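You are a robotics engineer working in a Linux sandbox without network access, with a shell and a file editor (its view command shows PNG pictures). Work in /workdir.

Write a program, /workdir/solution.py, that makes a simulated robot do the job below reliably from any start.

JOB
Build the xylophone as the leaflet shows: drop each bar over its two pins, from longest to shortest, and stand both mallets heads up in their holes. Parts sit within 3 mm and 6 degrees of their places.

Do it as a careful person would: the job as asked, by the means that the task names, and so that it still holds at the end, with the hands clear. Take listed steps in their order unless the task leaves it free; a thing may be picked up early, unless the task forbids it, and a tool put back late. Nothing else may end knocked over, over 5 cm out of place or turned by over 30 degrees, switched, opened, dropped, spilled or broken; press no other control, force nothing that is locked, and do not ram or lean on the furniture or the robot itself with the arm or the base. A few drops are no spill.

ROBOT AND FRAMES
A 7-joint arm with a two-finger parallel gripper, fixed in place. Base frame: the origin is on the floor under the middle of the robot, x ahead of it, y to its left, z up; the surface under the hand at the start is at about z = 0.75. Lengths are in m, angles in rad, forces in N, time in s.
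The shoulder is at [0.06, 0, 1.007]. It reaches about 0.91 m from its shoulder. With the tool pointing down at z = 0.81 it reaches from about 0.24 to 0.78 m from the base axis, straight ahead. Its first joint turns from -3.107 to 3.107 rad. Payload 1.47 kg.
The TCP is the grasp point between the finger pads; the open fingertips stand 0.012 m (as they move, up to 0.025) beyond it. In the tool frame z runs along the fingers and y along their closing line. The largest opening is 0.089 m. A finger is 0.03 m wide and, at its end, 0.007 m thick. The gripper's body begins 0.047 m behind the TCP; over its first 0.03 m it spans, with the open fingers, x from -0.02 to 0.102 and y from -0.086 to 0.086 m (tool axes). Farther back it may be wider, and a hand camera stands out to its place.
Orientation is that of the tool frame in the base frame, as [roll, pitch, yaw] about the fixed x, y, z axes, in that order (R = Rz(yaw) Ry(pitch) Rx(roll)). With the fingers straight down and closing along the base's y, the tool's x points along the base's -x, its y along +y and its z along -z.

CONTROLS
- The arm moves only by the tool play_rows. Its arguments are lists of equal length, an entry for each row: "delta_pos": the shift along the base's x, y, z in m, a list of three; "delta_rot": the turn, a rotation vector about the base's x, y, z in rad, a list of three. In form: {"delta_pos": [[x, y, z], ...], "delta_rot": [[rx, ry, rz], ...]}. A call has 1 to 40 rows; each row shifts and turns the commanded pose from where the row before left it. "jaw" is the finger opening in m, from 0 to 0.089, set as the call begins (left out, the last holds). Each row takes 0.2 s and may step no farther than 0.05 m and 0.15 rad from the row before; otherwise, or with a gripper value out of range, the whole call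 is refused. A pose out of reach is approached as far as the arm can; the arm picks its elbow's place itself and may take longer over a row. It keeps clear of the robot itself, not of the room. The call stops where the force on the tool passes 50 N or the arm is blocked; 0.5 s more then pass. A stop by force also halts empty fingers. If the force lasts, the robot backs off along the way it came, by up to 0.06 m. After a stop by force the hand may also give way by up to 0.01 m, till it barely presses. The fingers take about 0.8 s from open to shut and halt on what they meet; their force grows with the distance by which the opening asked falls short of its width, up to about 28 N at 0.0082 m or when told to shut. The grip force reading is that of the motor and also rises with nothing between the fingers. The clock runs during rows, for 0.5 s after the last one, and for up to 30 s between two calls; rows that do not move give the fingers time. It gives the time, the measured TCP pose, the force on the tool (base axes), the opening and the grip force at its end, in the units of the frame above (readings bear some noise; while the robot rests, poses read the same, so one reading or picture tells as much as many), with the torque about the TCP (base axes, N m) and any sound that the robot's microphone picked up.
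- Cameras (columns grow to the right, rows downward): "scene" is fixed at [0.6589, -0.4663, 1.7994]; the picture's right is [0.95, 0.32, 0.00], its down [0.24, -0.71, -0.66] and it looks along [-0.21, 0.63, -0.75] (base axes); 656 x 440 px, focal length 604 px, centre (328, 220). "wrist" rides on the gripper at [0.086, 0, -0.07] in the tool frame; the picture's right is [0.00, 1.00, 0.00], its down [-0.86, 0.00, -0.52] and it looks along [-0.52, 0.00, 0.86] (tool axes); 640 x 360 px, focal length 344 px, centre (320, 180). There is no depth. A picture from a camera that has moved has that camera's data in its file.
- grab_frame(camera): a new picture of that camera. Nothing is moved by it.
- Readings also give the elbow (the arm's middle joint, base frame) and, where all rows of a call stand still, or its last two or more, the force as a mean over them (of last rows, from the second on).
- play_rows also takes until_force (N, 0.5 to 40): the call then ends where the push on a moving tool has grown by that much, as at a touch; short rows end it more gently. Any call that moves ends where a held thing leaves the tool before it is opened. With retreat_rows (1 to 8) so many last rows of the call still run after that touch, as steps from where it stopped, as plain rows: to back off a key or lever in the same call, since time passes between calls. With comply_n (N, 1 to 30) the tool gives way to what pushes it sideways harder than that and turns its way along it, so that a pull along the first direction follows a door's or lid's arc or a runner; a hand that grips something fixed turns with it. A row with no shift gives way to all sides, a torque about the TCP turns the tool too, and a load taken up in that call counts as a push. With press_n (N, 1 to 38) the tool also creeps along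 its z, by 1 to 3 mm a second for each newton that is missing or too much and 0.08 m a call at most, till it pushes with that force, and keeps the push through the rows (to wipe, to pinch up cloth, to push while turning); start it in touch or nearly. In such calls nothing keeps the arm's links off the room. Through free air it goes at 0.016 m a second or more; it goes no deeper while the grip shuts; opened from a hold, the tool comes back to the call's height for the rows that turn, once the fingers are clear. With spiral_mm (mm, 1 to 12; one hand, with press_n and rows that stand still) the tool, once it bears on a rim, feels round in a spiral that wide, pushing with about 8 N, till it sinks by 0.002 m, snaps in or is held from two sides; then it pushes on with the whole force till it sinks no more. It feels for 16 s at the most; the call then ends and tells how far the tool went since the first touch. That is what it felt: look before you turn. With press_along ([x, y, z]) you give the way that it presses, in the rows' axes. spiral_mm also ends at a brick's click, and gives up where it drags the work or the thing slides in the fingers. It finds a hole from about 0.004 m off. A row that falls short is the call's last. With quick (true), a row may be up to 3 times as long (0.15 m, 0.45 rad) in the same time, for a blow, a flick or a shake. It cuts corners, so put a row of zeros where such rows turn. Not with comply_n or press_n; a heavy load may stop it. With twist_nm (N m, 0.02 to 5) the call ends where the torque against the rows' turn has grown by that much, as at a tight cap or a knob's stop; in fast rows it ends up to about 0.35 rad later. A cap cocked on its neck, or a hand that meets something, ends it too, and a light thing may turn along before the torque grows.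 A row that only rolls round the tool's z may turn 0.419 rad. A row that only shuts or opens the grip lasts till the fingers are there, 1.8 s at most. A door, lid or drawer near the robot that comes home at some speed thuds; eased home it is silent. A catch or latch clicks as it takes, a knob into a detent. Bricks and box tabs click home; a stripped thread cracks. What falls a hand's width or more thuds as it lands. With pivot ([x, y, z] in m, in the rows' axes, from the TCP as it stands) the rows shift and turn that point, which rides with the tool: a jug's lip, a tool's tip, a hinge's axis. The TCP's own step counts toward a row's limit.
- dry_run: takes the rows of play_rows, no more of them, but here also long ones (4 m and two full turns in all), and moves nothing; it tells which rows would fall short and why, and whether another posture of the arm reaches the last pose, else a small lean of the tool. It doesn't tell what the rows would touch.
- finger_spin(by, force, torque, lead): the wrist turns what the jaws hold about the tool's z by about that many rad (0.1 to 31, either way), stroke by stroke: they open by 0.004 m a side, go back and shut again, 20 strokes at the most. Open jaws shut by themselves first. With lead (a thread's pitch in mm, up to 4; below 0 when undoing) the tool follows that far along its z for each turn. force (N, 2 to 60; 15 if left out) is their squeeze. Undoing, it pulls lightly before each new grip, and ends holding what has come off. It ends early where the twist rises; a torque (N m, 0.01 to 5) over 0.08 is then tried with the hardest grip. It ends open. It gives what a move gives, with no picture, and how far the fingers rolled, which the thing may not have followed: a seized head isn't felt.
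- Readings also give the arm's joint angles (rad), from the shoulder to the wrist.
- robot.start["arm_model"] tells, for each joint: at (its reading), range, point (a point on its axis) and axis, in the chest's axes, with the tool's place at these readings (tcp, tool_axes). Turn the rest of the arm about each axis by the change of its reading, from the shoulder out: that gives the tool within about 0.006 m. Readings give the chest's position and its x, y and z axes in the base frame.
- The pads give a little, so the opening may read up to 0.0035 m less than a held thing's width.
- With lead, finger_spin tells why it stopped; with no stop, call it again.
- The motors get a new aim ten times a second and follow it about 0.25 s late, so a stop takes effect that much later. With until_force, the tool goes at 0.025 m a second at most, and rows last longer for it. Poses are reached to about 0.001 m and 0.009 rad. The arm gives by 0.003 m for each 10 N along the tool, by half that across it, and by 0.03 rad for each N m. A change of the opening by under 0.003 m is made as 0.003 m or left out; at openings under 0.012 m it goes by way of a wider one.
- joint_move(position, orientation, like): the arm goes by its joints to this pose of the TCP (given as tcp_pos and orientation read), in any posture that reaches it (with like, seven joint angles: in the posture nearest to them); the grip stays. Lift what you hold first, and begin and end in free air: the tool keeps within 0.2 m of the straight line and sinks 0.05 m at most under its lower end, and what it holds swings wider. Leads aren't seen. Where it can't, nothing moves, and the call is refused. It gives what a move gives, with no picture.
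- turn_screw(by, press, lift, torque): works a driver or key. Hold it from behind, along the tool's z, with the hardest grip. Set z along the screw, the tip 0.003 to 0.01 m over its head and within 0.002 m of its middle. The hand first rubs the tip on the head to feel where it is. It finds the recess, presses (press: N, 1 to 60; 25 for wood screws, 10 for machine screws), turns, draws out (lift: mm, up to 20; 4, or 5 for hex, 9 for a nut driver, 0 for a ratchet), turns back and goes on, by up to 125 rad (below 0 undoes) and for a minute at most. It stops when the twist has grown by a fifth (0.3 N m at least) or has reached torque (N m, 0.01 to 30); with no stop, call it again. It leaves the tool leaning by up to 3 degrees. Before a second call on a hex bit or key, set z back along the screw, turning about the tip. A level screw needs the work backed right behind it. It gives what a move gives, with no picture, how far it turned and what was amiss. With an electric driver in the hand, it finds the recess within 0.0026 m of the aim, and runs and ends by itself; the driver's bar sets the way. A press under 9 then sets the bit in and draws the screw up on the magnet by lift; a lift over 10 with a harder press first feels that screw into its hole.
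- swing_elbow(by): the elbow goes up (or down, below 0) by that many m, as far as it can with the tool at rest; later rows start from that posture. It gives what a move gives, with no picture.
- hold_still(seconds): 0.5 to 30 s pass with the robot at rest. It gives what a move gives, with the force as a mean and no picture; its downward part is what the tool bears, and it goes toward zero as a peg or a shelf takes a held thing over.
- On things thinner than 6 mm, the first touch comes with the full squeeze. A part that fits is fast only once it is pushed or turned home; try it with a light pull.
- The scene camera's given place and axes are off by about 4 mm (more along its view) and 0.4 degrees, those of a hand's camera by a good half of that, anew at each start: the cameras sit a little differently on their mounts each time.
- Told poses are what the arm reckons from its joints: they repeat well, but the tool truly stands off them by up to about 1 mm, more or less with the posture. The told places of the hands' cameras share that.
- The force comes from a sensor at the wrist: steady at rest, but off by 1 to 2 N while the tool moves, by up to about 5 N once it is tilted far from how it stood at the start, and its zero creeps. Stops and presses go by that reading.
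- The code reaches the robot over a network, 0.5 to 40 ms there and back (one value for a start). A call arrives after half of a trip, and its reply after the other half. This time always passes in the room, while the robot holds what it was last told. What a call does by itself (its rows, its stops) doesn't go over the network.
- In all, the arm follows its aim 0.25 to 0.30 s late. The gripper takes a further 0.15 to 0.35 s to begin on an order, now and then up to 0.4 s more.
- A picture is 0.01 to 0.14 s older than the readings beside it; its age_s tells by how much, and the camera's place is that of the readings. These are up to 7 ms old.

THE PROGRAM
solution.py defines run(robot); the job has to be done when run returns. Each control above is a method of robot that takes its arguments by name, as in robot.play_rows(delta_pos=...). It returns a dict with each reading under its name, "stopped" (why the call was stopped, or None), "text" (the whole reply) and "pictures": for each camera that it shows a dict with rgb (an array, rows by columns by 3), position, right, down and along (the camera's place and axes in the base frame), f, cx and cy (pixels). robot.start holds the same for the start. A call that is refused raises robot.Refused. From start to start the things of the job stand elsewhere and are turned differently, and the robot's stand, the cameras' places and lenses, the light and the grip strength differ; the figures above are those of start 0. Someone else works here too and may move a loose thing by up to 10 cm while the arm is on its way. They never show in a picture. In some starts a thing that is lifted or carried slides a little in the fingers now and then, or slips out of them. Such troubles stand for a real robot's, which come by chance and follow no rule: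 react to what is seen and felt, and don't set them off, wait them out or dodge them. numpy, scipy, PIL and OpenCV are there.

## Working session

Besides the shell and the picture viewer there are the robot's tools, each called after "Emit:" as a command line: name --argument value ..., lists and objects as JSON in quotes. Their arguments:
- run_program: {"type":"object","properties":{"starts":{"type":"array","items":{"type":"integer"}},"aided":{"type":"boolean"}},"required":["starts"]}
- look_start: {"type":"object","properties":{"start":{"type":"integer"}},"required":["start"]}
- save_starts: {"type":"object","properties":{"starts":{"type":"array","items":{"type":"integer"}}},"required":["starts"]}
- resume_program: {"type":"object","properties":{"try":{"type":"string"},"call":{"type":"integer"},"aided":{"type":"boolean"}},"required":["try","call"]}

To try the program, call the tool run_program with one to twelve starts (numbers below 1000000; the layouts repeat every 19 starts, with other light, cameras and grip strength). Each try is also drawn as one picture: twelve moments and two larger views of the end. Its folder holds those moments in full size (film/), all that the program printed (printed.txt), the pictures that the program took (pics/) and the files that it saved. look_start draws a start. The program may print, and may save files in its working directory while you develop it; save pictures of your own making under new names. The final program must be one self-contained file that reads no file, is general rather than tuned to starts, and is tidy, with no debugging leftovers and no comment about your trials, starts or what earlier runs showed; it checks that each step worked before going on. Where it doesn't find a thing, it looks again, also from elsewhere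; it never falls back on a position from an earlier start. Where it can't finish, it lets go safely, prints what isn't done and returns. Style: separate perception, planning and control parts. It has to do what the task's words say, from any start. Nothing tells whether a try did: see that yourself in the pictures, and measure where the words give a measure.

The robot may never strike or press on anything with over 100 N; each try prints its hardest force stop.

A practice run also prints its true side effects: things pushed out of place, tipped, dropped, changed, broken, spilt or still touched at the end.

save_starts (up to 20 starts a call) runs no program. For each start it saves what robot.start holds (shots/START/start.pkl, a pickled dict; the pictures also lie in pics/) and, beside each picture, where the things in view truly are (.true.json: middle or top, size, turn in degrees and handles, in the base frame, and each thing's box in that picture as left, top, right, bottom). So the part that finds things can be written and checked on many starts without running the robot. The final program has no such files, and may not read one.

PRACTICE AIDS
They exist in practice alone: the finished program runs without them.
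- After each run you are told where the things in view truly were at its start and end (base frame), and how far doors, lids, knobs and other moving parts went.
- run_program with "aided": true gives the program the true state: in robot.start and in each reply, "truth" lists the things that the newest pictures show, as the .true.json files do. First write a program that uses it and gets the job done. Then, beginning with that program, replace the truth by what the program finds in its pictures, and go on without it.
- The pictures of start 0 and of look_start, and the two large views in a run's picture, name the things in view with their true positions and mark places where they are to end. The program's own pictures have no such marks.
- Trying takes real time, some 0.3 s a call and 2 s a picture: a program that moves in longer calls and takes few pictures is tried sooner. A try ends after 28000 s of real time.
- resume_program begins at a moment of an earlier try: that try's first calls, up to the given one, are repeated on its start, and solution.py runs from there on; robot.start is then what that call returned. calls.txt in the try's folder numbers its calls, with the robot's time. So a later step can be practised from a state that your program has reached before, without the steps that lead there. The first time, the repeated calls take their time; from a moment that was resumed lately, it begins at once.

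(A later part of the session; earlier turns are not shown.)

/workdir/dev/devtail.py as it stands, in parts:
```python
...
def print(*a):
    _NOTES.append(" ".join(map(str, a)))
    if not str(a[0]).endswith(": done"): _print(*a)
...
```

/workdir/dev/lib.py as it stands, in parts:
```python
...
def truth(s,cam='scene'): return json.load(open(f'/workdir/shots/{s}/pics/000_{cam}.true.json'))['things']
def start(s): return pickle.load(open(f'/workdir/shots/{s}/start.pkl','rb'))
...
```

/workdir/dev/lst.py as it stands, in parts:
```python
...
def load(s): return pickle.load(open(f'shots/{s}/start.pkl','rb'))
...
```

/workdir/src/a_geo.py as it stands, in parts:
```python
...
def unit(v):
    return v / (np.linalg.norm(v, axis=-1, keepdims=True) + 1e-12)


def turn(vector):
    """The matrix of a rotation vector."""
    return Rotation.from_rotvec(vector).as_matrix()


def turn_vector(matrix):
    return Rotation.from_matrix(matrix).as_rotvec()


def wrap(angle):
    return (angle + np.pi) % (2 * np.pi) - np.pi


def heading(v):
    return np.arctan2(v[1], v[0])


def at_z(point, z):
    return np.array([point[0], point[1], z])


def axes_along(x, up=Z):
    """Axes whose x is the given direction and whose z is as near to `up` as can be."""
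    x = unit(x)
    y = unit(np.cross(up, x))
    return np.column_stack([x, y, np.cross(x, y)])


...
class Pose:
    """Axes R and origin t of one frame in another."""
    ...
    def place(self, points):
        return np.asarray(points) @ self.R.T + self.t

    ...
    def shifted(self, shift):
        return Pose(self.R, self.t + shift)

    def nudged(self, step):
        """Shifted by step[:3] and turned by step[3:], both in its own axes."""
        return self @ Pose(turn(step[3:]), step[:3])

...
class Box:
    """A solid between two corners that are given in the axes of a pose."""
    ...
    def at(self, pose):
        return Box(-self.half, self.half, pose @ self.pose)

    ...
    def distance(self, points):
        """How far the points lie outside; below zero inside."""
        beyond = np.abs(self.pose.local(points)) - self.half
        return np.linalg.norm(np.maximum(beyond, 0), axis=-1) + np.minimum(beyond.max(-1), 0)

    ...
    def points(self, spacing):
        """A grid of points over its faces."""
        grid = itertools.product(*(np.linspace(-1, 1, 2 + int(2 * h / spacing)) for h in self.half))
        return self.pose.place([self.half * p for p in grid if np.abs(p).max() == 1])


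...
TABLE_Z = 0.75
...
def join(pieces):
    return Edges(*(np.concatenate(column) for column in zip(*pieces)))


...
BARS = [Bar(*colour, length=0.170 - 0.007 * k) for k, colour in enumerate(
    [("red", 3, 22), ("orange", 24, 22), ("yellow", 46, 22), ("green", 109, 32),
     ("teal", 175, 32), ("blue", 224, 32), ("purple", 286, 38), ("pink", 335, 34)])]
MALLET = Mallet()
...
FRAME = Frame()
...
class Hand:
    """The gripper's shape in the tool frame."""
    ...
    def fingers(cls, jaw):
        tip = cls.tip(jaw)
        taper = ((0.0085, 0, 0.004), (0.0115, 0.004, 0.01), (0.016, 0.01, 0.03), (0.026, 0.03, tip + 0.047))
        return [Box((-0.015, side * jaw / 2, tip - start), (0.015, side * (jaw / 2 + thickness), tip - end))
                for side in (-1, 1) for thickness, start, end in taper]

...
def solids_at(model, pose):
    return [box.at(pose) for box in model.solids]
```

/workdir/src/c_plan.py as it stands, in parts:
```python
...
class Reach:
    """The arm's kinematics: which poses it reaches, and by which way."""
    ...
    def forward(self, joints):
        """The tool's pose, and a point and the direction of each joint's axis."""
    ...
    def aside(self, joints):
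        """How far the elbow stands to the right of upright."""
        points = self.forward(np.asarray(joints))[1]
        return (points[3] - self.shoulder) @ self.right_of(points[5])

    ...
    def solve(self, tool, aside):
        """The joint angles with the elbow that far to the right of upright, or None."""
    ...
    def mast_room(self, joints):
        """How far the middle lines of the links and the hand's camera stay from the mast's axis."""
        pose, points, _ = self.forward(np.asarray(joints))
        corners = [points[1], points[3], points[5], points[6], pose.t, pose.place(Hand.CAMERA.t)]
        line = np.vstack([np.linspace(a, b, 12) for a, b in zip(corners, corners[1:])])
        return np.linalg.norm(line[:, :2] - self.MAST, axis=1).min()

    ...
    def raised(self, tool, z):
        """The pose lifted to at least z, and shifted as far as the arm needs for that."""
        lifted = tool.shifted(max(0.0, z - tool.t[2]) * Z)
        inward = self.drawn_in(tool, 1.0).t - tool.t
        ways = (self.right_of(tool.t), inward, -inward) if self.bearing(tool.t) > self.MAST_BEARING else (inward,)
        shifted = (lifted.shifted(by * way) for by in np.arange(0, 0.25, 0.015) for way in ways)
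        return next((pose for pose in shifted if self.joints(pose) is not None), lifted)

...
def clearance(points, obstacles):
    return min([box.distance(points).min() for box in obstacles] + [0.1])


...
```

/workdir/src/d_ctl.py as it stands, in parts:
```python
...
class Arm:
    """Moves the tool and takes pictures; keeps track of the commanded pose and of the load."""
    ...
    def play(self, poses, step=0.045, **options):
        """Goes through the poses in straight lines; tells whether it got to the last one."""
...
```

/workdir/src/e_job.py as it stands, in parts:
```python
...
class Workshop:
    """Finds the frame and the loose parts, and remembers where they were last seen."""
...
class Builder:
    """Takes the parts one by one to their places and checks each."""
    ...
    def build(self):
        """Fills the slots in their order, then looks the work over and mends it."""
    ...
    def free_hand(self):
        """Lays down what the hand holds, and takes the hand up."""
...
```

```bash
cd /workdir && cat dev/showlog.py; sed -n '/#529/,/#541/p' runs/013_start4/notes.txt | cut -c1-300; python3 dev/showlog.py 013_start4 520 566 | cut -c1-260
```

```text
import pickle,sys,glob
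d=glob.glob(f'/workdir/runs/{sys.argv[1]}*')[0]
st,log=pickle.load(open(d+'/log.pkl','rb'))
import numpy as np
for i in range(int(sys.argv[2]),int(sys.argv[3])+1):
    n,kw,r=log[i-1]
    k={a:(np.round(np.sum(b,0),4).tolist(),len(b)) if a.startswith('delta') else b for a,b in kw.items()}
    print('#',i,n,k)
    print('    ',(r if isinstance(r,str) else ' | '.join(l for l in r['text'].split('\n') if not l.startswith(('chest','joints allow','elbow','torque','orient','joint ang'))))[:330])
   #529/p146 probe [0.0004, -0.0008, 0.0004]
   #531/p147 at the touch mm[-0.3, -0.0, -0.0] deg[0.0, 0.0, -0.0]
   #531/p147 by the touch mm[0.5, -0.1, -1.2] deg[0.0, 0.7, -0.0]
   #531/p147 socket [0.0, 0.0003, 0.0] all=0.67 socket=1.00
   #534/p147 lowered [0.0001, 0.0, -0.0003] [-1.2, -1.2, 1.8]
   #538/p148 track mm[0.2, -0.0, 0.2] deg[0.0, -0.0, -0.0] all=0.99 block=1.00 pin=1.00
   #539/p148 ROBOT out of reach, approached as far as the arm can: row 4 (row 4: the arm would meet the robot's body; short by 0.019 m and 0.0 rad) [-0.384, -1.23, -0.468, 2.815, 0.269, 1.791, 1.264]
   #539/p148 in place mallet mm[-0.3, 0.1, 0.2] deg[-0.0, 0.1, 0.0] all=1.00 head=1.00 shaft=1.00
mallet 2: done
   #540/p148 ROBOT out of reach, approached as far as the arm can: row 1 (row 1: the arm would meet the robot's body; short by 0.03 m and 0.0 rad) [-0.374, -1.213, -0.459, 2.806, 0.276, 1.782, 1.265]
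   #541/p149 frame [0.9479, 0.9526, 0.4787, 0.4717, 0.4623, 0.4554, 0.4306]
# 520 play_rows {'delta_pos': ([-0.0001, 0.0144, -0.0137], 10), 'delta_rot': ([-0.0003, -0.0004, 0.0008], 10), 'until_force': 3.0}
     time_s: 795.1 | tcp_pos: [0.3262, -0.3338, 0.7868] | contact_force: [-1.1, -1.4, 1.5] | grip_width: 0.0264 | grasp_force: 0.0
# 521 play_rows {'delta_pos': ([0, 0, 0], 1), 'delta_rot': ([0, 0, 0], 1), 'jaw': 0.0}
     time_s: 796.5 | tcp_pos: [0.3263, -0.3338, 0.7867] | contact_force: [-0.6, -1.6, 1.3] | mean force: [-0.97, -1.39, 1.11] | grip_width: 0.0099 | grasp_force: 28.1
# 522 play_rows {'delta_pos': ([0.0, 0.0, 0.02], 2), 'delta_rot': ([0.0, 0.0, 0.0], 2)}
     time_s: 797.4 | tcp_pos: [0.3259, -0.3336, 0.8074] | contact_force: [-1.2, -1.2, 0.9] | grip_width: 0.0099 | grasp_force: 27.8
# 523 play_rows {'delta_pos': ([0.0074, 0.3741, 0.2426], 40), 'delta_rot': ([-0.0925, 0.9493, -2.9461], 40)}
     time_s: 806.7 | tcp_pos: [0.3336, 0.0391, 1.0497] | contact_force: [-1.3, -1.1, 1.1] | grip_width: 0.0099 | grasp_force: 27.9
# 524 play_rows {'delta_pos': ([-0.0241, 0.0285, 0.0], 4), 'delta_rot': ([0.1652, 0.0035, -0.3465], 4)}
     time_s: 808.1 | tcp_pos: [0.3098, 0.0683, 1.0495] | contact_force: [-0.9, -1.2, 1.1] | grip_width: 0.0099 | grasp_force: 27.7
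# 525 play_rows {'delta_pos': ([-0.0001, 0.0003, -0.1508], 31), 'delta_rot': ([-0.0008, 0.0002, 0.0004], 31), 'until_force': 6}
     time_s: 814.9 | tcp_pos: [0.3096, 0.0685, 0.8978] | contact_force: [-1.3, -1.3, 1.4] | grip_width: 0.0099 | grasp_force: 27.5
# 526 hold_still {'seconds': 0.5}
     time_s: 815.9 | tcp_pos: [0.3097, 0.0684, 0.898] | contact_force: [-1.0, -1.3, 1.5] | mean force: [-0.96, -1.18, 1.26] | grip_width: 0.0099 | grasp_force: 27.8
# 527 grab_frame {'camera': 'wrist'}
     taken
# 528 play_rows {'delta_pos': ([-0.0136, 0.0015, -0.0034], 4), 'delta_rot': ([-0.0002, 0.0016, 0.0017], 4), 'until_force': 3.0}
     time_s: 817.4 | tcp_pos: [0.2961, 0.0695, 0.8944] | contact_force: [-0.9, -1.2, 1.3] | grip_width: 0.0099 | grasp_force: 27.8
# 529 play_rows {'delta_pos': ([-0.0, 0.0002, -0.0188], 19), 'delta_rot': ([-0.0004, 0.0004, 0.0001], 19), 'until_force': 3.0}
     time_s: 819.7 | tcp_pos: [0.2962, 0.0697, 0.8869] | contact_force: [-0.7, -1.1, 1.6] | grip_width: 0.0099 | grasp_force: 27.9 | stopped in row 9: the force on the tool changed by as much as was asked; the commanded pose now lies on the row's line, as far 
# 530 hold_still {'seconds': 0.5}
     time_s: 820.8 | tcp_pos: [0.2962, 0.0697, 0.8869] | contact_force: [-1.1, -1.0, 1.5] | mean force: [-0.96, -1.05, 1.59] | grip_width: 0.0099 | grasp_force: 27.5
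# 531 grab_frame {'camera': 'wrist'}
     taken
# 532 play_rows {'delta_pos': ([0.0135, -0.001, 0.0042], 4), 'delta_rot': ([-0.0159, 0.0045, 0.0007], 4)}
     time_s: 822.2 | tcp_pos: [0.3099, 0.0689, 0.8908] | contact_force: [-1.0, -1.0, 1.3] | grip_width: 0.0099 | grasp_force: 28.0
# 533 play_rows {'delta_pos': ([-0.0, -0.0, -0.034], 23), 'delta_rot': ([-0.0005, -0.0002, 0.0002], 23), 'until_force': 8}
     time_s: 827.3 | tcp_pos: [0.3097, 0.0685, 0.8564] | contact_force: [-0.8, -1.5, 1.3] | grip_width: 0.0099 | grasp_force: 28.1
# 534 play_rows {'delta_pos': ([0.0, 0.0, -0.0099], 10), 'delta_rot': ([-0.0006, -0.0004, -0.0], 10), 'until_force': 4}
     time_s: 829.5 | tcp_pos: [0.3098, 0.0687, 0.8508] | contact_force: [-1.2, -1.2, 1.8] | grip_width: 0.0099 | grasp_force: 27.8 | stopped in row 8: the force on the tool changed by as much as was asked; the commanded pose now lies on the row's line, as far 
# 535 play_rows {'delta_pos': ([0, 0, 0], 1), 'delta_rot': ([0, 0, 0], 1), 'jaw': 0.029900000000000003}
     time_s: 830.9 | tcp_pos: [0.3098, 0.0687, 0.8508] | contact_force: [-1.1, -1.3, 1.6] | mean force: [-1.03, -1.12, 1.49] | grip_width: 0.0295 | grasp_force: 0.1
# 536 play_rows {'delta_pos': ([-0.0072, -0.0476, 0.0508], 5), 'delta_rot': ([0.0, 0.0, 0.0], 5)}
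     time_s: 832.5 | tcp_pos: [0.3025, 0.0208, 0.9022] | contact_force: [-0.8, -1.5, 1.1] | grip_width: 0.0295 | grasp_force: 0.0
# 537 hold_still {'seconds': 0.5}
     time_s: 833.5 | tcp_pos: [0.3026, 0.0208, 0.9023] | contact_force: [-0.9, -1.0, 1.6] | mean force: [-1.01, -1.09, 1.29] | grip_width: 0.0301 | grasp_force: 0.1
# 538 grab_frame {'camera': 'wrist'}
     taken
# 539 play_rows {'delta_pos': ([-0.1644, -0.0142, 0.1483], 5), 'delta_rot': ([0.0, 0.0, 0.0], 5)}
     time_s: 835.3 | tcp_pos: [0.1853, 0.0116, 1.0072] | contact_force: [-0.7, -1.2, 1.3] | grip_width: 0.0301 | grasp_force: 0.1 | out of reach, approached as far as the arm can: row 4 (row 4: the arm would meet the robot's body; short by 0.019 m and 0.0 rad)
# 540 play_rows {'delta_pos': ([0.2929, 0.0271, 0.0428], 26), 'delta_rot': ([-0.4742, -0.448, 1.8215], 26), 'jaw': 0.089}
     time_s: 837.2 | tcp_pos: [0.1883, 0.0114, 1.0082] | contact_force: [15.7, 2.0, 0.4] | grip_width: 0.0856 | grasp_force: 0.1 | out of reach, approached as far as the arm can: row 1 (row 1: the arm would meet the robot's body; short by 0.03 m and 0.0 rad)
# 541 grab_frame {'camera': 'scene'}
     taken
# 542 play_rows {'delta_pos': ([0.2901, 0.0258, 0.0418], 26), 'delta_rot': ([-0.4685, -0.4477, 1.8173], 26), 'jaw': 0.089}
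     time_s: 844.5 | tcp_pos: [0.156, 0.0042, 1.0434] | contact_force: [-0.9, -7.4, 11.1] | grip_width: 0.0883 | grasp_force: 0.0 | stops so far: 1 | stopped in row 3: the arm was blocked (arm near the robot's body); the commanded pose is now the measured one
# 543 grab_frame {'camera': 'scene'}
     taken
# 544 play_rows {'delta_pos': ([0.3236, 0.0142, 0.0066], 25), 'delta_rot': ([-0.4715, -0.4428, 1.7642], 25), 'jaw': 0.089}
     time_s: 852.0 | tcp_pos: [0.0671, -0.003, 1.0626] | contact_force: [4.3, -3.1, 10.6] | grip_width: 0.0843 | grasp_force: 0.2 | stops so far: 2, the hardest at 59 N | stopped in row 7: the force on the tool passed its limit at 59 N (the readings are from a
# 545 grab_frame {'camera': 'scene'}
     taken
# 546 play_rows {'delta_pos': ([0.3798, -0.1605, -0.0126], 22), 'delta_rot': ([-0.4293, -0.3127, 0.9372], 22), 'jaw': 0.089}
     time_s: 860.8 | tcp_pos: [0.1629, -0.0437, 1.0557] | contact_force: [-1.9, -1.1, 0.7] | grip_width: 0.0887 | grasp_force: 0.1 | stops so far: 3, the hardest at 59 N | stopped in row 7: the arm was blocked (arm near the robot's body); the commanded pose is
# 547 grab_frame {'camera': 'scene'}
     taken
# 548 play_rows {'delta_pos': ([0.2195, 0.6057, 0.0055], 37), 'delta_rot': ([-0.0225, -0.6329, 2.1394], 37), 'jaw': 0.089}
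     time_s: 874.8 | tcp_pos: [0.3825, 0.5624, 1.0621] | contact_force: [-1.2, -1.3, 1.0] | grip_width: 0.0887 | grasp_force: 0.1 | stops so far: 3, the hardest at 59 N
# 549 hold_still {'seconds': 0.5}
     time_s: 875.8 | tcp_pos: [0.3827, 0.5619, 1.0623] | contact_force: [-1.1, -1.3, 1.1] | mean force: [-1.11, -1.29, 1.09] | grip_width: 0.0887 | grasp_force: 0.1 | stops so far: 3, the hardest at 59 N
# 550 grab_frame {'camera': 'wrist'}
     taken
# 551 grab_frame {'camera': 'scene'}
     taken
# 552 play_rows {'delta_pos': ([0.0612, -0.5041, -0.0001], 21), 'delta_rot': ([-0.0003, -0.0, -0.9005], 21), 'jaw': 0.089}
     time_s: 888.5 | tcp_pos: [0.4437, 0.0574, 1.0631] | contact_force: [-1.1, -1.4, 1.5] | grip_width: 0.0887 | grasp_force: 0.0 | stops so far: 3, the hardest at 59 N
# 553 hold_still {'seconds': 0.5}
     time_s: 889.6 | tcp_pos: [0.4439, 0.0579, 1.0631] | contact_force: [-0.7, -1.1, 1.3] | mean force: [-0.84, -1.1, 1.19] | grip_width: 0.0887 | grasp_force: 0.1 | stops so far: 3, the hardest at 59 N
# 554 grab_frame {'camera': 'wrist'}
     taken
# 555 play_rows {'delta_pos': ([0.0267, 0.0023, 0.0142], 13), 'delta_rot': ([-0.2375, 0.2227, 1.3305], 13), 'jaw': 0.089}
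     time_s: 895.0 | tcp_pos: [0.4718, 0.0608, 1.0778] | contact_force: [-1.1, -0.7, 0.7] | grip_width: 0.0887 | grasp_force: 0.0 | stops so far: 3, the hardest at 59 N
# 556 hold_still {'seconds': 0.5}
     time_s: 896.0 | tcp_pos: [0.4717, 0.0607, 1.0775] | contact_force: [-1.2, -1.0, 0.8] | mean force: [-1.11, -0.95, 0.71] | grip_width: 0.0887 | grasp_force: 0.1 | stops so far: 3, the hardest at 59 N
# 557 grab_frame {'camera': 'wrist'}
     taken
# 558 play_rows {'delta_pos': ([-0.2056, 0.1023, -0.0196], 13), 'delta_rot': ([0.2641, -0.201, -1.1199], 13), 'jaw': 0.089}
     time_s: 899.4 | tcp_pos: [0.2659, 0.1626, 1.0577] | contact_force: [-0.7, -1.2, 1.3] | grip_width: 0.0887 | grasp_force: 0.0 | stops so far: 3, the hardest at 59 N
# 559 hold_still {'seconds': 0.5}
     time_s: 900.4 | tcp_pos: [0.2663, 0.1627, 1.0579] | contact_force: [-0.8, -1.2, 1.3] | mean force: [-0.82, -1.21, 1.17] | grip_width: 0.0887 | grasp_force: 0.1 | stops so far: 3, the hardest at 59 N
# 560 grab_frame {'camera': 'wrist'}
     taken
# 561 play_rows {'delta_pos': ([0.124, 0.0984, -0.0065], 6), 'delta_rot': ([-0.1712, 0.3036, 0.3108], 6), 'jaw': 0.089}
     time_s: 902.2 | tcp_pos: [0.3903, 0.262, 1.0516] | contact_force: [-1.3, -1.4, 1.1] | grip_width: 0.0887 | grasp_force: 0.1 | stops so far: 3, the hardest at 59 N
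# 562 joint_move {'position': [0.3903, 0.262, 1.0516], 'like': [0.6709358327206633, -0.20120285870004403, 3.602155991895104e-09, 2.0169980797263993, -0.0006164551882387805, 1.3257355647545885, 0.0012748420351846868], 'orientation': [-3.14, 0.002, 0.67]}
     time_s: 903.7 | tcp_pos: [0.3908, 0.262, 1.0517] | contact_force: [-1.0, -0.9, 1.0] | grip_width: 0.0887 | grasp_force: 0.2 | stops so far: 3, the hardest at 59 N
# 563 play_rows {'delta_pos': ([-0.0695, -0.2492, 0.0046], 14), 'delta_rot': ([0.1722, -0.3054, -0.3101], 14), 'jaw': 0.089}
     time_s: 907.1 | tcp_pos: [0.3205, 0.0123, 1.0552] | contact_force: [-0.7, -1.1, 1.1] | grip_width: 0.0887 | grasp_force: 0.0 | stops so far: 3, the hardest at 59 N
# 564 hold_still {'seconds': 0.5}
     time_s: 908.1 | tcp_pos: [0.3209, 0.0126, 1.0556] | contact_force: [-1.0, -1.1, 1.1] | mean force: [-0.78, -0.96, 1.16] | grip_width: 0.0887 | grasp_force: 0.0 | stops so far: 3, the hardest at 59 N
# 565 grab_frame {'camera': 'wrist'}
     takenTraceback (most recent call last):
  File "/workdir/dev/showlog.py", line 6, in <module>
    n,kw,r=log[i-1]
           ~~~^^^^^
IndexError: list index out of range
```

```bash
cd /workdir && grep -h ROBOT runs/013_start*/notes.txt runs/011*/notes.txt | grep -v "stops so far: 3, the hardest at 59 N \[" | cut -c1-260; cat dev/lib.py; cat dev/mont.py
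```

```text
   #106/p29 ROBOT stopped in row 5: the held thing left the tool; the commanded pose is now the measured one [1.391, 0.752, 1.093, 1.649, -0.707, 1.185, 0.918]
   #245/p60 ROBOT out of reach, approached as far as the arm can: row 15 (row 15: the arm would meet the robot's body; short by 0.012 m and 0.017 rad) [3.053, -0.072, -0.981, 2.173, -0.115, 0.768, 0.154]
   #189/p51 ROBOT stopped in row 4: the held thing left the tool; the commanded pose is now the measured one [0.009, 0.023, -0.511, 2.271, 0.012, 0.843, -0.635]
   #224/p61 ROBOT stopped in row 5: the held thing left the tool; the commanded pose is now the measured one [-0.304, -0.044, -0.195, 2.365, 0.108, 0.74, -0.075]
   #539/p148 ROBOT out of reach, approached as far as the arm can: row 4 (row 4: the arm would meet the robot's body; short by 0.019 m and 0.0 rad) [-0.384, -1.23, -0.468, 2.815, 0.269, 1.791, 1.264]
   #540/p148 ROBOT out of reach, approached as far as the arm can: row 1 (row 1: the arm would meet the robot's body; short by 0.03 m and 0.0 rad) [-0.374, -1.213, -0.459, 2.806, 0.276, 1.782, 1.265]
   #542/p149 ROBOT stops so far: 1 | stopped in row 3: the arm was blocked (arm near the robot's body); the commanded pose is now the measured one [-0.41, -1.255, -0.466, 2.697, 0.257, 1.953, 1.285]
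   #544/p150 ROBOT stops so far: 2, the hardest at 59 N | stopped in row 7: the force on the tool passed its limit at 59 N (the readings are from after the stop); the commanded pose is now the measured one [-0.278, -1.44, -0.424, 2.564, 0.093, 2.255, 1.105]
   #546/p151 ROBOT stops so far: 3, the hardest at 59 N | stopped in row 7: the arm was blocked (arm near the robot's body); the commanded pose is now the measured one [-0.424, -0.99, -0.194, 2.498, 0.086, 1.972, 0.611]
   #302/p81 ROBOT out of reach, approached as far as the arm can: row 11 (row 11: the arm is stretched; short by 0.001 m and 0.122 rad) [1.223, 1.037, 0.131, 0.365, 0.597, 2.014, 1.312]
import glob, pickle, json, sys, os, time
src=''.join(open(f).read() for f in sorted(glob.glob('/workdir/src/[a-e]_*.py')))
exec(compile(src,'sol','exec'),globals())
np.set_printoptions(precision=4,suppress=True,linewidth=170,legacy='1.25')
def toolpose(r): return Pose(Rotation.from_euler('xyz',r['orientation']).as_matrix(),r['tcp_pos'])
def logviews(path,mount=Pose()):
    out=[]
    for tag,r,st in pickle.load(open(path,'rb')):
        if 'wrist' in r['pictures']:
            out.append(View(r['pictures']['wrist'],[b.grown(0.001).at(toolpose(st)) for b in Hand.fingers(st['grip_width'])],mount)); out[-1].tool=toolpose(st)
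    return out
def draw(view,items,sc=2):
    im=cv2.resize(view.image[:,:,::-1].astype(np.uint8),None,fx=sc,fy=sc,interpolation=cv2.INTER_CUBIC)
    for model,pose in items:
        m=match_edges(view,model,pose,2)
        for p,ok in zip(view.project(pose.place(m.point)),m.found&(abs(m.miss)<1)):
            cv2.circle(im,tuple(np.round((p+.5)*sc-.5).astype(int).tolist()),1,(0,255,0) if ok else (0,0,255),-1)
    return im
def rd(d): return {k:round(float(v),2) for k,v in sorted(d.items())}
def desc(p): return f'{p.t} yaw {np.degrees(heading(p.R[:,0])):.2f} tilt {np.degrees(p.tilt):.2f}'
def truth(s,cam='scene'): return json.load(open(f'/workdir/shots/{s}/pics/000_{cam}.true.json'))['things']
def start(s): return pickle.load(open(f'/workdir/shots/{s}/start.pkl','rb'))
def note(*a): pass
class Run:
    def __init__(s,prefix):
        s.dir=glob.glob(f'/workdir/runs/{prefix}')[0]; s.start,s.log=pickle.load(open(s.dir+'/log.pkl','rb'))
        s.files=[f for f in sorted(glob.glob(s.dir+'/pics/*.png'),key=lambda f:int(os.path.basename(f).split('_')[0])) if not os.path.basename(f).startswith('000')]
        s.pics=[]; last=s.start
        for n,kw,r in s.log:
            if n=='grab_frame': s.pics.append((kw['camera'],r['pictures'][kw['camera']],last))
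            elif isinstance(r,dict) and 'tcp_pos' in r: last=r
        assert len(s.files)==len(s.pics),(len(s.files),len(s.pics))
    def view(s,p,mount=Pose()):
        cam,pic,r=s.pics[p-1]; pic=dict(pic,rgb=cv2.imread(s.files[p-1])[:,:,::-1])
        if cam=='scene': return View(pic)
        v=View(pic,[b.grown(0.001).at(toolpose(r)) for b in Hand.fingers(r['grip_width'])],mount); v.tool=toolpose(r); return v
    def calibrated(s,first=3):
        fr=None
        v=s.view(first-1); g=frame_guesses(v,v.camera.t+v.camera.R[:,2]*(.77-v.camera.t[2])/v.camera.R[2,2],.4,[]); fits=[fit_frame(x,[v]) for x in g]
        fr=max(fits,key=lambda f:support(FRAME,f,[v])['all'])
        views=[s.view(k) for k in range(first,first+4)]
        s.frame,s.mount,s.q=calibrate_mount(fr,views); return [s.view(k,s.mount) for k in range(first,first+4)]
import sys, cv2, numpy as np, os
# usage: mont.py out cols scale files...
out=sys.argv[1]; cols=int(sys.argv[2]); sc=float(sys.argv[3]); fs=sys.argv[4:]
ims=[]
for f in fs:
    im=cv2.imread(f); im=cv2.resize(im,None,fx=sc,fy=sc,interpolation=cv2.INTER_CUBIC if sc>1 else cv2.INTER_AREA)
    cv2.putText(im,os.path.basename(f)[:-4],(3,14),0,0.5,(0,255,255),1); ims.append(im)
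h=max(i.shape[0] for i in ims); w=max(i.shape[1] for i in ims)
ims=[cv2.copyMakeBorder(i,0,h-i.shape[0],0,w-i.shape[1],0) for i in ims]
while len(ims)%cols: ims.append(np.zeros_like(ims[0]))
cv2.imwrite(out,np.vstack([np.hstack(ims[i:i+cols]) for i in range(0,len(ims),cols)]))
```

```bash
cd /workdir
cat dev/t7.py; cat > /tmp/l.py <<'E'
exec(open('/workdir/dev/lib.py').read())
for s in range(19):
    T=truth(s); st=start(s); sh=np.array([.06,0])
    out=f'{s:2d} tcp {np.round(st["tcp_pos"],2)} '
    for t in T:
        if t['name'] in('xylophone frame','mallet','xylophone leaflet') or 'shirt' in t['name']:
            p=np.array(t.get('middle',t.get('top')))[:2]-sh
            out+=f" {t['name'].split()[-1][:4]} r{np.hypot(*p):.2f} b{np.degrees(heading(p)):.0f}"+(f" t{t['turn_deg']:.0f}" if 'frame' in t['name'] and 'turn_deg' in t else '')
    print(out)
print(truth(0)[0]); print(start(0)['arm_model'])
E
python3 /tmp/l.py
```

```text
# offline: planner on all layouts (truth poses)
exec(open('dev/lib.py').read())
for s in map(int,sys.argv[1:]):
    st=start(s); R=Reach(st); T=truth(s); t0=time.time()
    fr=[t for t in T if t['name']=='xylophone frame'][0]
    print(s,{k:fr[k] for k in fr if k not in('box',)})
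    for t in T:
        if t['name'].endswith(' bar'):
            b=[b for b in BARS if b.name==t['name']][0]
            p=Pose(turn(np.radians(t['yaw']+90)*Z),t['centre']).nudged(np.r_[0,0,.006,0,0,0])
            g=plan_grasp(R,b,p,[],[])
            L=[look_pose(R,p.t,.24,a,z) for z in (SAFE_Z,CARRY_Z) for a in (.05,-.05)]
            print('  ',t['name'],g and (np.degrees(tool_angles(g.tool.R)).round(),round(R.aside(R.joints(g.tool)),2)),[l and (np.degrees(tool_angles(l.R)[:2]).round().tolist(),round(R.aside(R.joints(l)),2)) for l in L])
        if t['name']=='mallet':
            L=[look_pose(R,np.array(t['centre']),.24,a,z) for z in (SAFE_Z,.97,CARRY_Z) for a in (.05,-.05)]
            G=[]
            for f in (90,-90):
                p=Pose(turn(np.radians(t['yaw']+f)*Z),t['centre']).nudged(np.r_[.085,0,0,0,0,0]); g=plan_grasp(R,MALLET,p,[],[])
                G.append(g and np.degrees(tool_angles(g.tool.R)).round().tolist())
            print('   mallet',G,[l and (np.degrees(tool_angles(l.R)[:2]).round().tolist(),round(R.aside(R.joints(l)),2)) for l in L])
    print(time.time()-t0)Traceback (most recent call last):
  File "/tmp/l.py", line 7, in <module>
    p=np.array(t.get('middle',t.get('top')))[:2]-sh
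      ~~~~~~~~~~~~~~~~~~~~~~~~~~~~~~~~~~~~~~^^^^
IndexError: too many indices for array: array is 0-dimensional, but 1 were indexed
```

```bash
cd /workdir && cat > /tmp/l.py <<'E'
exec(open('/workdir/dev/lib.py').read())
for s in range(19):
    T=truth(s); st=start(s); sh=np.array([.06,0])
    out=f'{s:2d} tcp {np.round(st["tcp_pos"],2)} '
    for t in T:
        if t['name'] in('xylophone frame','mallet','xylophone leaflet') or 'shirt' in t['name']:
            p=np.array(t['centre'])[:2]-sh
            out+=f" {t['name'].split()[-1][:4]} r{np.hypot(*p):.2f} b{np.degrees(heading(p)):.0f}"+(f" t{t['yaw']-np.degrees(heading(p)):.0f}" if 'frame' in t['name'] else '')
    print(out)
print(truth(0)[0]); print(start(0)['arm_model'])
E
python3 /tmp/l.py
```

```text
 0 tcp [0.18 0.37 1.03]  fram r0.45 b56 t-128 mall r0.59 b92 mall r0.45 b13
 1 tcp [ 0.44 -0.2   1.06]  fram r0.48 b50 t-107 mall r0.54 b90 mall r0.48 b8
 2 tcp [0.33 0.4  1.1 ]  fram r0.45 b45 t-113 mall r0.47 b90 mall r0.48 b2 t-sh r0.76 b69 leaf r0.80 b39
 3 tcp [0.3  0.44 1.09]  fram r0.46 b91 t-3 mall r0.48 b136 mall r0.46 b44
 4 tcp [ 0.4  -0.22  1.04]  fram r0.40 b-1 t142 mall r0.43 b52 mall r0.42 b-51
 5 tcp [ 0.39 -0.04  1.05]  fram r0.56 b54 t41 mall r0.62 b88 mall r0.51 b19
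 6 tcp [0.43 0.32 1.06]  fram r0.48 b45 t-87 mall r0.54 b82 mall r0.55 b7
 7 tcp [0.19 0.43 1.07]  fram r0.51 b49 t-170 mall r0.52 b93 mall r0.43 b14
 8 tcp [0.28 0.35 1.1 ]  fram r0.55 b44 t-101 mall r0.60 b78 mall r0.59 b10
 9 tcp [0.26 0.37 1.11]  fram r0.53 b55 t-11 mall r0.57 b91 mall r0.45 b13
10 tcp [0.47 0.26 1.09]  fram r0.52 b54 t-47 mall r0.57 b95 mall r0.47 b13
11 tcp [0.21 0.35 1.04]  fram r0.56 b58 t33 mall r0.63 b93 mall r0.47 b22
12 tcp [0.4  0.33 1.09]  fram r0.50 b57 t-104 mall r0.53 b98 mall r0.41 b10 leaf r0.81 b48
13 tcp [0.35 0.14 1.03]  fram r0.53 b62 t-220 mall r0.63 b95 mall r0.43 b19
14 tcp [0.16 0.35 1.03]  fram r0.52 b50 t-99 mall r0.54 b88 mall r0.48 b8
15 tcp [ 0.41 -0.25  1.05]  fram r0.55 b40 t-84 mall r0.47 b81 mall r0.57 b2
16 tcp [0.25 0.28 1.04]  fram r0.43 b43 t132 mall r0.48 b89 mall r0.49 b0
17 tcp [ 0.42 -0.19  1.07]  fram r0.62 b45 t-96 mall r0.58 b79 mall r0.58 b11
18 tcp [0.35 0.4  1.1 ]  fram r0.38 b52 t-77 mall r0.50 b94 mall r0.46 b7
{'name': 'xylophone frame', 'centre': [0.311, 0.376, 0.782], 'size': [0.394, 0.136, 0.065], 'yaw': -72.0, 'tilt': 0, 'foot_top_z': [0.75, 0.815], 'box': [268, 149, 329, 294]}
{'at': [1.27479, -0.307, -0.01379, 2.16316, -0.00436, 1.28683, -1.87797], 'range': [[-3.05433, 3.05433], [-2.02458, 2.05949], [-3.05433, 3.05433], [-0.05236, 3.15905], [-3.05433, 3.05433], [-1.65806, 3.10669], [-3.05433, 3.05433]], 'point': [[0.06, 0.0, 0.0], [0.06, 0.0, 0.0], [0.0342, -0.0847, 0.2793], [0.0495, -0.037, 0.2952], [0.156, 0.2969, 0.2731], [0.156, 0.2969, 0.2731], [0.179, 0.3691, 0.176]], 'axis': [[0.0, 0.0, 1.0], [-0.9565, 0.2918, 0.0], [-0.0882, -0.289, 0.9533], [-0.9526, 0.3042, 0.0041], [0.2908, 0.9144, -0.2815], [-0.953, 0.3031, -0.0001], [-0.0004, -0.0014, -1.0]], 'slides': [False, False, False, False, False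, False, False], 'tcp': [0.1789, 0.3689, 0.0262], 'tool_axes': [[-1.0, 0.0007, 0.0004], [0.0007, 1.0, -0.0014], [-0.0004, -0.0014, -1.0]]}
```

```bash
cd /workdir && cat > dev/t9.py <<'E'
# how does the controller choose the elbow? compare min-norm tracking with logs
exec(open('/workdir/dev/lib.py').read())
def track(R,q,goal,W,pull=0,q0=None):
    for _ in range(8):
        pose,pts,ax=R.forward(q)
        e=np.r_[goal.t-pose.t,turn_vector(goal.R@pose.R.T)]
        if np.linalg.norm(e)<2e-4: break
        J=np.c_[np.cross(ax,pose.t-pts),ax].T*W
        q=q+W*(J.T@np.linalg.solve(J@J.T+1e-6*np.eye(6),e))
    return q
for run in ('013_start1','013_start4','013_start10'):
    st,log=pickle.load(open(f'runs/{run}/log.pkl','rb')); R=Reach(st); last=st; res=[]
    for i,(n,kw,r) in enumerate(log):
        if not isinstance(r,dict) or 'joint angles' not in r: continue
        if n=='play_rows' and not r['stopped'] and len(kw['delta_pos'])>8:
            q=np.array(last['joint angles']); p=R.forward(q)[0]
            for d,w in zip(kw['delta_pos'],kw['delta_rot']):
                for k in range(2):
                    p=Pose(turn(np.array(w)/2)@p.R,p.t+np.array(d)/2); q=track(R,q,p,np.ones(7))
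            a0,a1,am=R.aside(last['joint angles']),R.aside(r['joint angles']),R.aside(q)
            if abs(a1-a0)>.03 or abs(am-a0)>.03: res.append((i+1,a0,a1,am,np.abs(q-r['joint angles']).max()))
        last=r
    print(run); print(np.array(res)[:25])
E
python3 dev/t9.py
```

```text
013_start1
[[  2.      -0.0138  -0.0631  -0.065    0.0133]
 [  5.      -0.0632   0.0084   0.0085   0.0059]
 [  8.       0.0084  -0.0827  -0.084    0.0193]
 [ 33.      -0.0343  -0.0694  -0.0672   0.017 ]
 [ 53.      -0.0634   0.0297   0.0289   0.0066]
 [128.      -0.0884  -0.0412  -0.0315   0.1739]
 [135.      -0.0471  -0.0798  -0.1294   0.3233]
 [185.       0.1142   0.0749   0.0773   0.0122]
 [197.       0.067    0.1106   0.1117   0.0096]
 [210.       0.0894   0.0435   0.0397   0.0245]
 [228.       0.0492   0.0933   0.0923   0.0111]
 [235.       0.0942   0.0382   0.036    0.0106]
 [248.       0.0131  -0.0938  -0.0959   0.0132]
 [263.      -0.0586   0.0495   0.0471   0.0217]
 [270.       0.0565   0.0172   0.0205   0.1035]
 [272.      -0.0643  -0.0049  -0.0062   0.0402]
 [291.      -0.0535  -0.0775  -0.1087   0.1715]
 [303.      -0.0364   0.0347   0.0339   0.009 ]
 [310.       0.0469   0.0106   0.0077   0.0466]
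 [326.       0.0098  -0.0232  -0.0216   0.0128]
 [332.       0.0027  -0.0549  -0.0595   0.0261]]
013_start4
[[  8.       0.0211  -0.0128  -0.0122   0.0037]
 [ 18.      -0.0057  -0.0928  -0.0858   0.0458]
 [ 33.      -0.0548   0.0721   0.0701   0.0094]
 [ 53.       0.084   -0.1188  -0.1163   0.017 ]
 [ 95.       0.0052   0.0385   0.0354   0.03  ]
 [102.       0.0396   0.0042   0.0052   0.0382]
 [137.       0.0176  -0.019   -0.0195   0.0085]
 [149.      -0.0319  -0.142   -0.1849   0.2006]
 [182.       0.0473  -0.0222  -0.0227   0.0084]
 [202.      -0.0166   0.0184   0.0172   0.0096]
 [231.       0.0074  -0.0406  -0.0429   0.0047]
 [260.       0.011   -0.0273  -0.0277   0.0033]
 [278.      -0.0233   0.0675   0.0661   0.0122]
 [285.       0.0704  -0.0561  -0.0538   0.0182]
 [297.      -0.0643  -0.0064  -0.0084   0.0716]
 [310.       0.0186  -0.0906  -0.0865   0.0193]
 [323.      -0.0987  -0.1614  -0.1917   0.1508]
 [340.       0.0117   0.1694   0.1703   0.0055]
 [347.       0.1767   0.0079   0.0091   0.0187]
 [366.      -0.0375   0.0039   0.0068   0.0363]
 [381.       0.0111   0.047    0.0529   0.0534]
 [401.       0.0028  -0.0282  -0.023    0.0611]
 [442.      -0.0464  -0.1357  -0.135    0.0065]
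 [447.      -0.0832  -0.0265  -0.0341   0.0395]
 [453.       0.0025  -0.0623  -0.0579   0.0134]]
013_start10
[[  5.      -0.0281   0.0146   0.0139   0.0093]
 [  8.       0.0144  -0.0471  -0.0463   0.0145]
 [ 11.      -0.0473   0.0428   0.0447   0.0356]
 [ 14.       0.0431   0.1252   0.1312   0.0313]
 [ 18.       0.1252   0.0935   0.0886   0.0199]
 [ 55.      -0.0081  -0.0603  -0.0705   0.0496]
 [104.      -0.0046   0.039    0.0424   0.0333]
 [255.       0.0302  -0.0126  -0.0124   0.0087]
 [320.       0.0114  -0.028   -0.0295   0.0181]
 [336.      -0.0234   0.0202   0.0212   0.0128]
 [339.       0.0204  -0.0135  -0.0116   0.0482]
 [342.      -0.0134   0.0272   0.0285   0.0102]
 [345.       0.0274  -0.0014  -0.0028   0.0389]]
```

```bash
cd /workdir && cat > dev/mock.py <<'E'
# kinematic mock of the whole job on random layouts; perception replaced by truth
exec(open('/workdir/dev/lib.py').read())
import io
ST=start(0)
def seg_dist(P,a,b):
    t=np.clip((P-a)@(b-a)/((b-a)@(b-a)),0,1); return np.linalg.norm(P-(a+t[:,None]*(b-a)),axis=1)
class World:
    def __init__(s,seed):
        g=np.random.default_rng(seed); s.g=g; sh=np.array([.06,0,0])
        while True:
            b=np.radians(g.choice([g.uniform(38,64),g.uniform(38,64),g.uniform(-5,5),g.uniform(85,92)])); r=g.uniform(.38,.62); yaw=g.uniform(-np.pi,np.pi)
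            n=turn(np.round(b/(np.pi/4))*np.pi/4*Z)[:,0]
            s.frame=Pose(turn(yaw*Z),at_z(sh+r*turn(b*Z)[:,0],TABLE_Z))
            if min((s.frame.place(p)-sh)@n for p in [(.2,.055,0),(.2,-.055,0),(-.2,.07,0),(-.2,-.07,0)])>.225: break
        t=np.cross(Z,n); s.bars={}; s.mallets=[]; depth=(s.frame.t-sh)@n
        for side,cols in ((1,(4,0,6,2)),(-1,(5,1,7,3))):
            off=g.uniform(.31,.38); d=np.clip(depth+g.uniform(-.06,.04),.4,.6)
            lat=(s.frame.t-sh)@t+side*off
            c=sh+n*d+t*lat; B=Pose(turn((heading(t)+g.uniform(-.25,.25)*(g.random()<.5))*Z),c)
            for k,ci in enumerate(cols):
                p=B@Pose(turn(np.pi/2*Z),(side*(k-1.5)*.053,0,.777))
                if k==3 and g.random()<.3: p=Pose(turn(g.uniform(-1,1)*Z)@p.R,at_z(p.t+B.R@(side*g.uniform(.03,.08),g.uniform(-.05,.08),0),.77))
                if np.linalg.norm((p.t-sh)[:2])>.79: p=p.shifted(-unit((p.t-sh)*(1,1,0))*(np.linalg.norm((p.t-sh)[:2])-.79))
                s.bars[BARS[ci]]=p
            s.mallets.append((B@Pose(turn(np.pi*(g.random()<.2)*Z),(0,.122,.774))).nudged(np.r_[.085,0,0,0,0,0]))
        far=max((s.frame.place(p)-sh)@n for p in [(.2,.055,0),(.2,-.055,0),(-.2,.07,0),(-.2,-.07,0)])
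        s.leaf=Box((0,-.19,.75),(.1,.19,1.015),Pose(axes_along(n),sh+n*max(far+.12,depth+.28)+t*((s.frame.t-sh)@t+g.uniform(-.1,.1))))
        s.info=f'seed {seed} r{r:.2f} b{np.degrees(b):.0f} t{np.degrees(wrap(yaw-b)):.0f}'
class Mock:
    class Refused(Exception): pass
    def __init__(s,w):
        s.w=w; s.R=Reach(ST); s.q=np.array(ST['joint angles']); s.jaw=.089; s.start=ST; s.n=0; s.rows=0; s.worst={}; s.ctx=''; s.aim=s.R.forward(s.q)[0]; s.hp={}
    def read(s,stopped=None):
        p=s.R.forward(s.q)[0]; s.n+=1
        return dict(tcp_pos=p.t.tolist(),orientation=Rotation.from_matrix(p.R).as_euler('xyz').tolist(),grip_width=s.jaw,stopped=stopped,contact_force=[0,0,0],text='',**{'joint angles':s.q.tolist()})
    def mark(s,k,v):
        if v<s.worst.get(k,(9,))[0]: s.worst[k]=(round(float(v),3),s.n,s.where())
    def where(s):
        f=sys._getframe(); names=[]
        while f:
            if f.f_code.co_filename=='sol' and f.f_code.co_name not in('play','move','persist','build','run','fill','<genexpr>','<listcomp>'): names.append(f.f_code.co_name)
            f=f.f_back
        return '<'.join(names[:5])+' '+str(len(s.b.shop.filled))
    def check(s):
        p,pts,ax=s.R.forward(s.q); j=round(s.jaw,2)
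        if j not in s.hp: s.hp[j]=np.vstack([np.vstack([b.points(.03) for b in Hand.fingers(j)[::2]]),np.vstack([b.points(.05) for b in Hand.BODY])])
        H=p.place(s.hp[j]); arm=s.b.arm; shop=s.b.shop
        L=np.vstack([b.at(p@arm.in_hand).points(.04) for b in arm.load.solids]) if arm.load else np.zeros((0,3))
        A=np.vstack([H,L,np.linspace(pts[5],pts[6],3)])
        s.mark('self',min(seg_dist(A,at_z(pts[0],.7),pts[0]+.02*Z).min()-.065,seg_dist(A,pts[1],pts[2]).min()-.06))
        s.mark('mast',min(s.R.mast_room(s.q)-.075,np.linalg.norm(A[:,:2]-s.R.MAST,axis=1).min()-.03))
        s.mark('limit',min((s.q-s.R.range[:,0]).min(),(s.R.range[:,1]-s.q).min()))
        s.mark('leaf',min(s.w.leaf.distance(A).min(),s.w.leaf.distance(np.linspace(pts[3],pts[5],6)).min()-.05))
        links=np.vstack([np.linspace(pts[3],pts[5],8),np.linspace(pts[5],pts[6],3)])
        s.mark('linkz',links[:,2].min()-.05-.815)
        if shop.frame is not None:
            ms=[b for sl in shop.filled if sl.model is MALLET for b in solids_at(MALLET,shop.frame@sl.pose)]
            if ms:
                if 'right_mallets' not in s.where() or p.t[2]>.98: s.mark('mallet',min(clearance(A,ms),clearance(links,ms)-.05))
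        if not s.slow and 'lay_bar' not in s.where()[:8]: s.mark('frame',clearance(A,FRB(s.w)))
    def play_rows(s,delta_pos,delta_rot,jaw=None,until_force=None):
        if jaw is not None: s.jaw=max(jaw,s.w.width if s.w.width and jaw==0 else 0)
        s.slow=until_force is not None
        for d,w in zip(np.array(delta_pos,float),np.array(delta_rot,float)):
            assert np.linalg.norm(d)<=.05 and np.linalg.norm(w)<=.15
            s.rows+=1; q0=s.q
            for k in range(2):
                s.aim=Pose(turn(w/2)@s.aim.R,s.aim.t+d/2)
                for _ in range(12):
                    pose,pts,ax=s.R.forward(s.q); e=np.r_[s.aim.t-pose.t,turn_vector(s.aim.R@pose.R.T)]
                    if np.linalg.norm(e)<1e-4: break
                    W=np.ones(7)
                    for it in range(3):
                        J=np.c_[np.cross(ax,pose.t-pts),ax].T*W; dq=W*(J.T@np.linalg.solve(J@J.T+1e-5*np.eye(6),e)); dq/=max(1,abs(dq).max()/.3)
                        out=(s.q+dq<s.R.range[:,0])|(s.q+dq>s.R.range[:,1])
                        if not out.any(): break
                        W[out]=0
                    s.q=np.clip(s.q+dq,*s.R.range.T)
            s.mark('speed',1-abs(s.q-q0).max())
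            if np.linalg.norm(e)>.004:
                s.mark('short',-np.linalg.norm(e)); s.aim=s.R.forward(s.q)[0]; return s.read('short')
            if np.linalg.norm(d)>.004 or np.linalg.norm(w)>.01: s.check()
        return s.read()
    def joint_move(s,position,orientation,like): s.q=np.array(like); s.aim=s.R.forward(s.q)[0]; return s.read()
    def hold_still(s,seconds): return s.read()
def FRB(w):
    if not hasattr(w,'frb'): w.frb=[Box((-.197,-.085,0),(.14,.085,.065),w.frame),FRAME.screens[0].at(w.frame)]
    return w.frb
def simulate(seed,verbose=False,stress=False):
    w=World(seed); w.width=0; m=Mock(w); G=globals()
    class V:
        def behind(s,*a): return s
    Arm.scene_view=lambda s:V(); Arm.wrist_view=lambda s:V()
    Workshop.frame_in=lambda s,*a:w.frame; Workshop.track_frame=lambda s,*a:True; Workshop.sits=lambda s,sl,v:sl in s.filled or sys._getframe(1).f_code.co_name in('lay_bar','stand_mallet')
    G['calibrate_mount']=lambda f,views:(f,Pose(),[1]*len(views))
    def where(model): return w.mallets[0] if model is MALLET else w.bars[model]
    G['mallet_guesses']=lambda *a:[w.mallets[0]]; G['bar_guesses']=lambda v,bar,*a:[w.bars[bar]]
    G['leads']=lambda v,model,c:[where(model).place(model.MIDDLE)]
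    G['mallet_from_two_views']=lambda *a:w.mallets[0]
    G['bars_from_two_views']=lambda v,c,bars:{b:w.bars[b] for b in bars if np.linalg.norm(w.bars[b].t-c)<.15}
    def st(v,model,pose): w.width=model.GRIP_WIDTH; return pose
    G['still_there']=st; G['held_part']=lambda v,model,e,t:e; G['with_tip_at_height']=lambda mal,*a:mal; G['socket_centre']=lambda v,e:e
    leans=[.006*turn(w.g.uniform(0,6.3)*Z)[:,0],0*X]
    G['lean_of']=lambda *a:leans.pop() if leans else 0*X
    G['bare_places']=lambda v,c:[Pose(turn(a*Z),at_z(c,TABLE_Z)) for a in (0,1.5)]
    def feel(s,*poses,force=3.,step=.0015):
        if sys._getframe(1).f_code.co_name=='touch_block' and step<.002: s.play([s.aim.shifted(-.009*Z)],.005,until_force=1); return True
        return not s.play(poses,max(step,.0041),until_force=force)
    Arm.feel=feel
    b=m.b=Builder(m)
    sm=Builder.stand_mallet
    def stand(slot): sm(b,slot); w.mallets.pop(0)
    b.stand_mallet=stand
    if w.g.random()<.5: w.mallets.reverse()
    buf=io.StringIO()
    with contextlib.redirect_stdout(buf): b.build(); b.free_hand()
    msgs=[l for l in buf.getvalue().split('\n') if l and not l.endswith('done')]
    lim=dict(self=.025,mast=.005,limit=.01,leaf=.02,linkz=.03,mallet=.008,frame=.004,speed=.3,short=0)
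    bad={k:v for k,v in m.worst.items() if v[0]<lim[k] or verbose}
    return f"{w.info} filled {len(b.shop.filled)} calls {m.n} rows {m.rows}"+''.join(f'\n     {k} {v}' for k,v in bad.items())+''.join('\n     > '+x for x in msgs[:4])
if __name__=='__main__':
    import multiprocessing as mp
    a,b=int(sys.argv[1]),int(sys.argv[2])
    with mp.Pool(os.cpu_count()) as p:
        for r in p.imap(simulate,range(a,b)):
            if '\n' in r or b-a<5: print(r,flush=True)
E
nproc; export OMP_NUM_THREADS=1 OPENBLAS_NUM_THREADS=1; time python3 dev/mock.py 0 16
```

```text
2multiprocessing.pool.RemoteTraceback: 
"""
Traceback (most recent call last):
  File "/workdir/dev/mock.py", line 116, in simulate
    with contextlib.redirect_stdout(buf): b.build(); b.free_hand()
                                          ~~~~~~~^^
  File "sol", line 1559, in build
  File "sol", line 1571, in persist
  File "sol", line 1596, in fill
  File "sol", line 1696, in lay_bar
  File "sol", line 1696, in <genexpr>
  File "sol", line 1709, in thread_bar
  File "sol", line 1685, in line_up
  File "sol", line 1666, in see_load
  File "sol", line 508, in support
  File "sol", line 460, in match_edges
AttributeError: 'V' object has no attribute 'camera'
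"""

The above exception was the direct cause of the following exception:

Traceback (most recent call last):
  File "/workdir/dev/mock.py", line 125, in <module>
    for r in p.imap(simulate,range(a,b)):
             ~~~~~~^^^^^^^^^^^^^^^^^^^^^
AttributeError: 'V' object has no attribute 'camera'

real	0m1.385s
user	0m1.961s
sys	0m0.112s
```

```bash
cd /workdir && sed -i "s/^exec(compile(src,'sol','exec'),globals())/import re; src=re.sub(r'^( *)note\\\\(.*',r'\\\\1pass',src,flags=re.M) if not os.environ.get('NOTES') else src\nexec(compile(src,'sol','exec'),globals())/" dev/lib.py && head -5 dev/lib.py && export OMP_NUM_THREADS=1 OPENBLAS_NUM_THREADS=1; time python3 dev/mock.py 0 24
```

```text
import glob, pickle, json, sys, os, time
src=''.join(open(f).read() for f in sorted(glob.glob('/workdir/src/[a-e]_*.py')))
import re; src=re.sub(r'^( *)note\(.*',r'\1pass',src,flags=re.M) if not os.environ.get('NOTES') else src
exec(compile(src,'sol','exec'),globals())
np.set_printoptions(precision=4,suppress=True,linewidth=170,legacy='1.25')
seed 0 r0.60 b55 t-16 filled 7 calls 213 rows 1515
     limit (0.0, 175, 'travel<view_from<frame_views<missing 7')
     > pink bar: its place is out of reach
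     > pink bar: its place is out of reach
     > pink bar: its place is out of reach
     > pink bar: its place is out of reach
seed 2 r0.55 b46 t-158 filled 10 calls 193 rows 1341
     > red bar: its place is out of reach
seed 3 r0.48 b40 t-48 filled 10 calls 169 rows 1177
     limit (0.0, 143, 'take 9')
seed 5 r0.47 b87 t-120 filled 10 calls 204 rows 1557
     mast (-0.063, 143, 'swing_elbow<travel<view_from<measure<locate 8')
seed 7 r0.59 b54 t128 filled 2 calls 64 rows 379
     > yellow bar: there is no way to grip it
     > yellow bar: there is no way to grip it
     > yellow bar: there is no way to grip it
     > yellow bar: there is no way to grip it
seed 9 r0.60 b1 t129 filled 10 calls 195 rows 1383
     > red bar: its place is out of reach
seed 11 r0.60 b51 t154 filled 0 calls 125 rows 1101
     frame (0.002, 59, 'travel<lay_down<free_hand 0')
     > red bar: its place is out of reach
     > red bar: its place is out of reach
     > red bar: its place is out of reach
     > red bar: its place is out of reach
seed 12 r0.44 b-3 t64 filled 10 calls 168 rows 1167
     linkz (0.026, 122, 'take 8')
seed 13 r0.61 b60 t-20 filled 7 calls 213 rows 1487
     limit (0.0, 177, 'travel<view_from<frame_views<missing 7')
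     > pink bar: its place is out of reach
     > pink bar: its place is out of reach
     > pink bar: its place is out of reach
     > pink bar: its place is out of reach
seed 14 r0.51 b47 t47 filled 10 calls 192 rows 1393
     limit (0.0, 149, 'travel<view_from<survey<bare_spot<free_hand 9')
     short (-0.046, 148, 'travel<line_up<sink_mallet<stand_mallet 9')
     > mallet 2: the arm fell short (short)
seed 15 r0.58 b5 t15 filled 10 calls 171 rows 1200
     linkz (0.026, 146, 'take 9')
seed 16 r0.39 b53 t82 filled 10 calls 185 rows 1315
     mast (-0.045, 155, 'travel<take 9')
     linkz (0.026, 125, 'take 8')
seed 17 r0.47 b60 t-86 filled 9 calls 173 rows 1040
     > mallet 2: there is no way to grip it
     > mallet 2: there is no way to grip it
     > mallet 2: there is no way to grip it
     > mallet 2: there is no way to grip it
seed 18 r0.52 b86 t-34 filled 10 calls 191 rows 1437
     mast (-0.013, 136, 'travel<view_from<measure<locate 8')
seed 20 r0.44 b56 t-127 filled 10 calls 184 rows 1259
     mast (0.001, 139, 'travel<view_from<survey<locate 9')
     linkz (0.026, 124, 'take 8')
seed 21 r0.62 b54 t-81 filled 10 calls 171 rows 1181
     linkz (0.026, 146, 'take 9')
     frame (-0.002, 72, 'take 4')
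seed 22 r0.62 b48 t79 filled 10 calls 171 rows 1154
     linkz (0.026, 145, 'take 9')
seed 23 r0.58 b56 t-163 filled 0 calls 127 rows 1242
     > red bar: its place is out of reach
     > red bar: its place is out of reach
     > red bar: its place is out of reach
     > red bar: its place is out of reach
real	1m40.752s
user	3m18.705s
sys	0m0.082s
```

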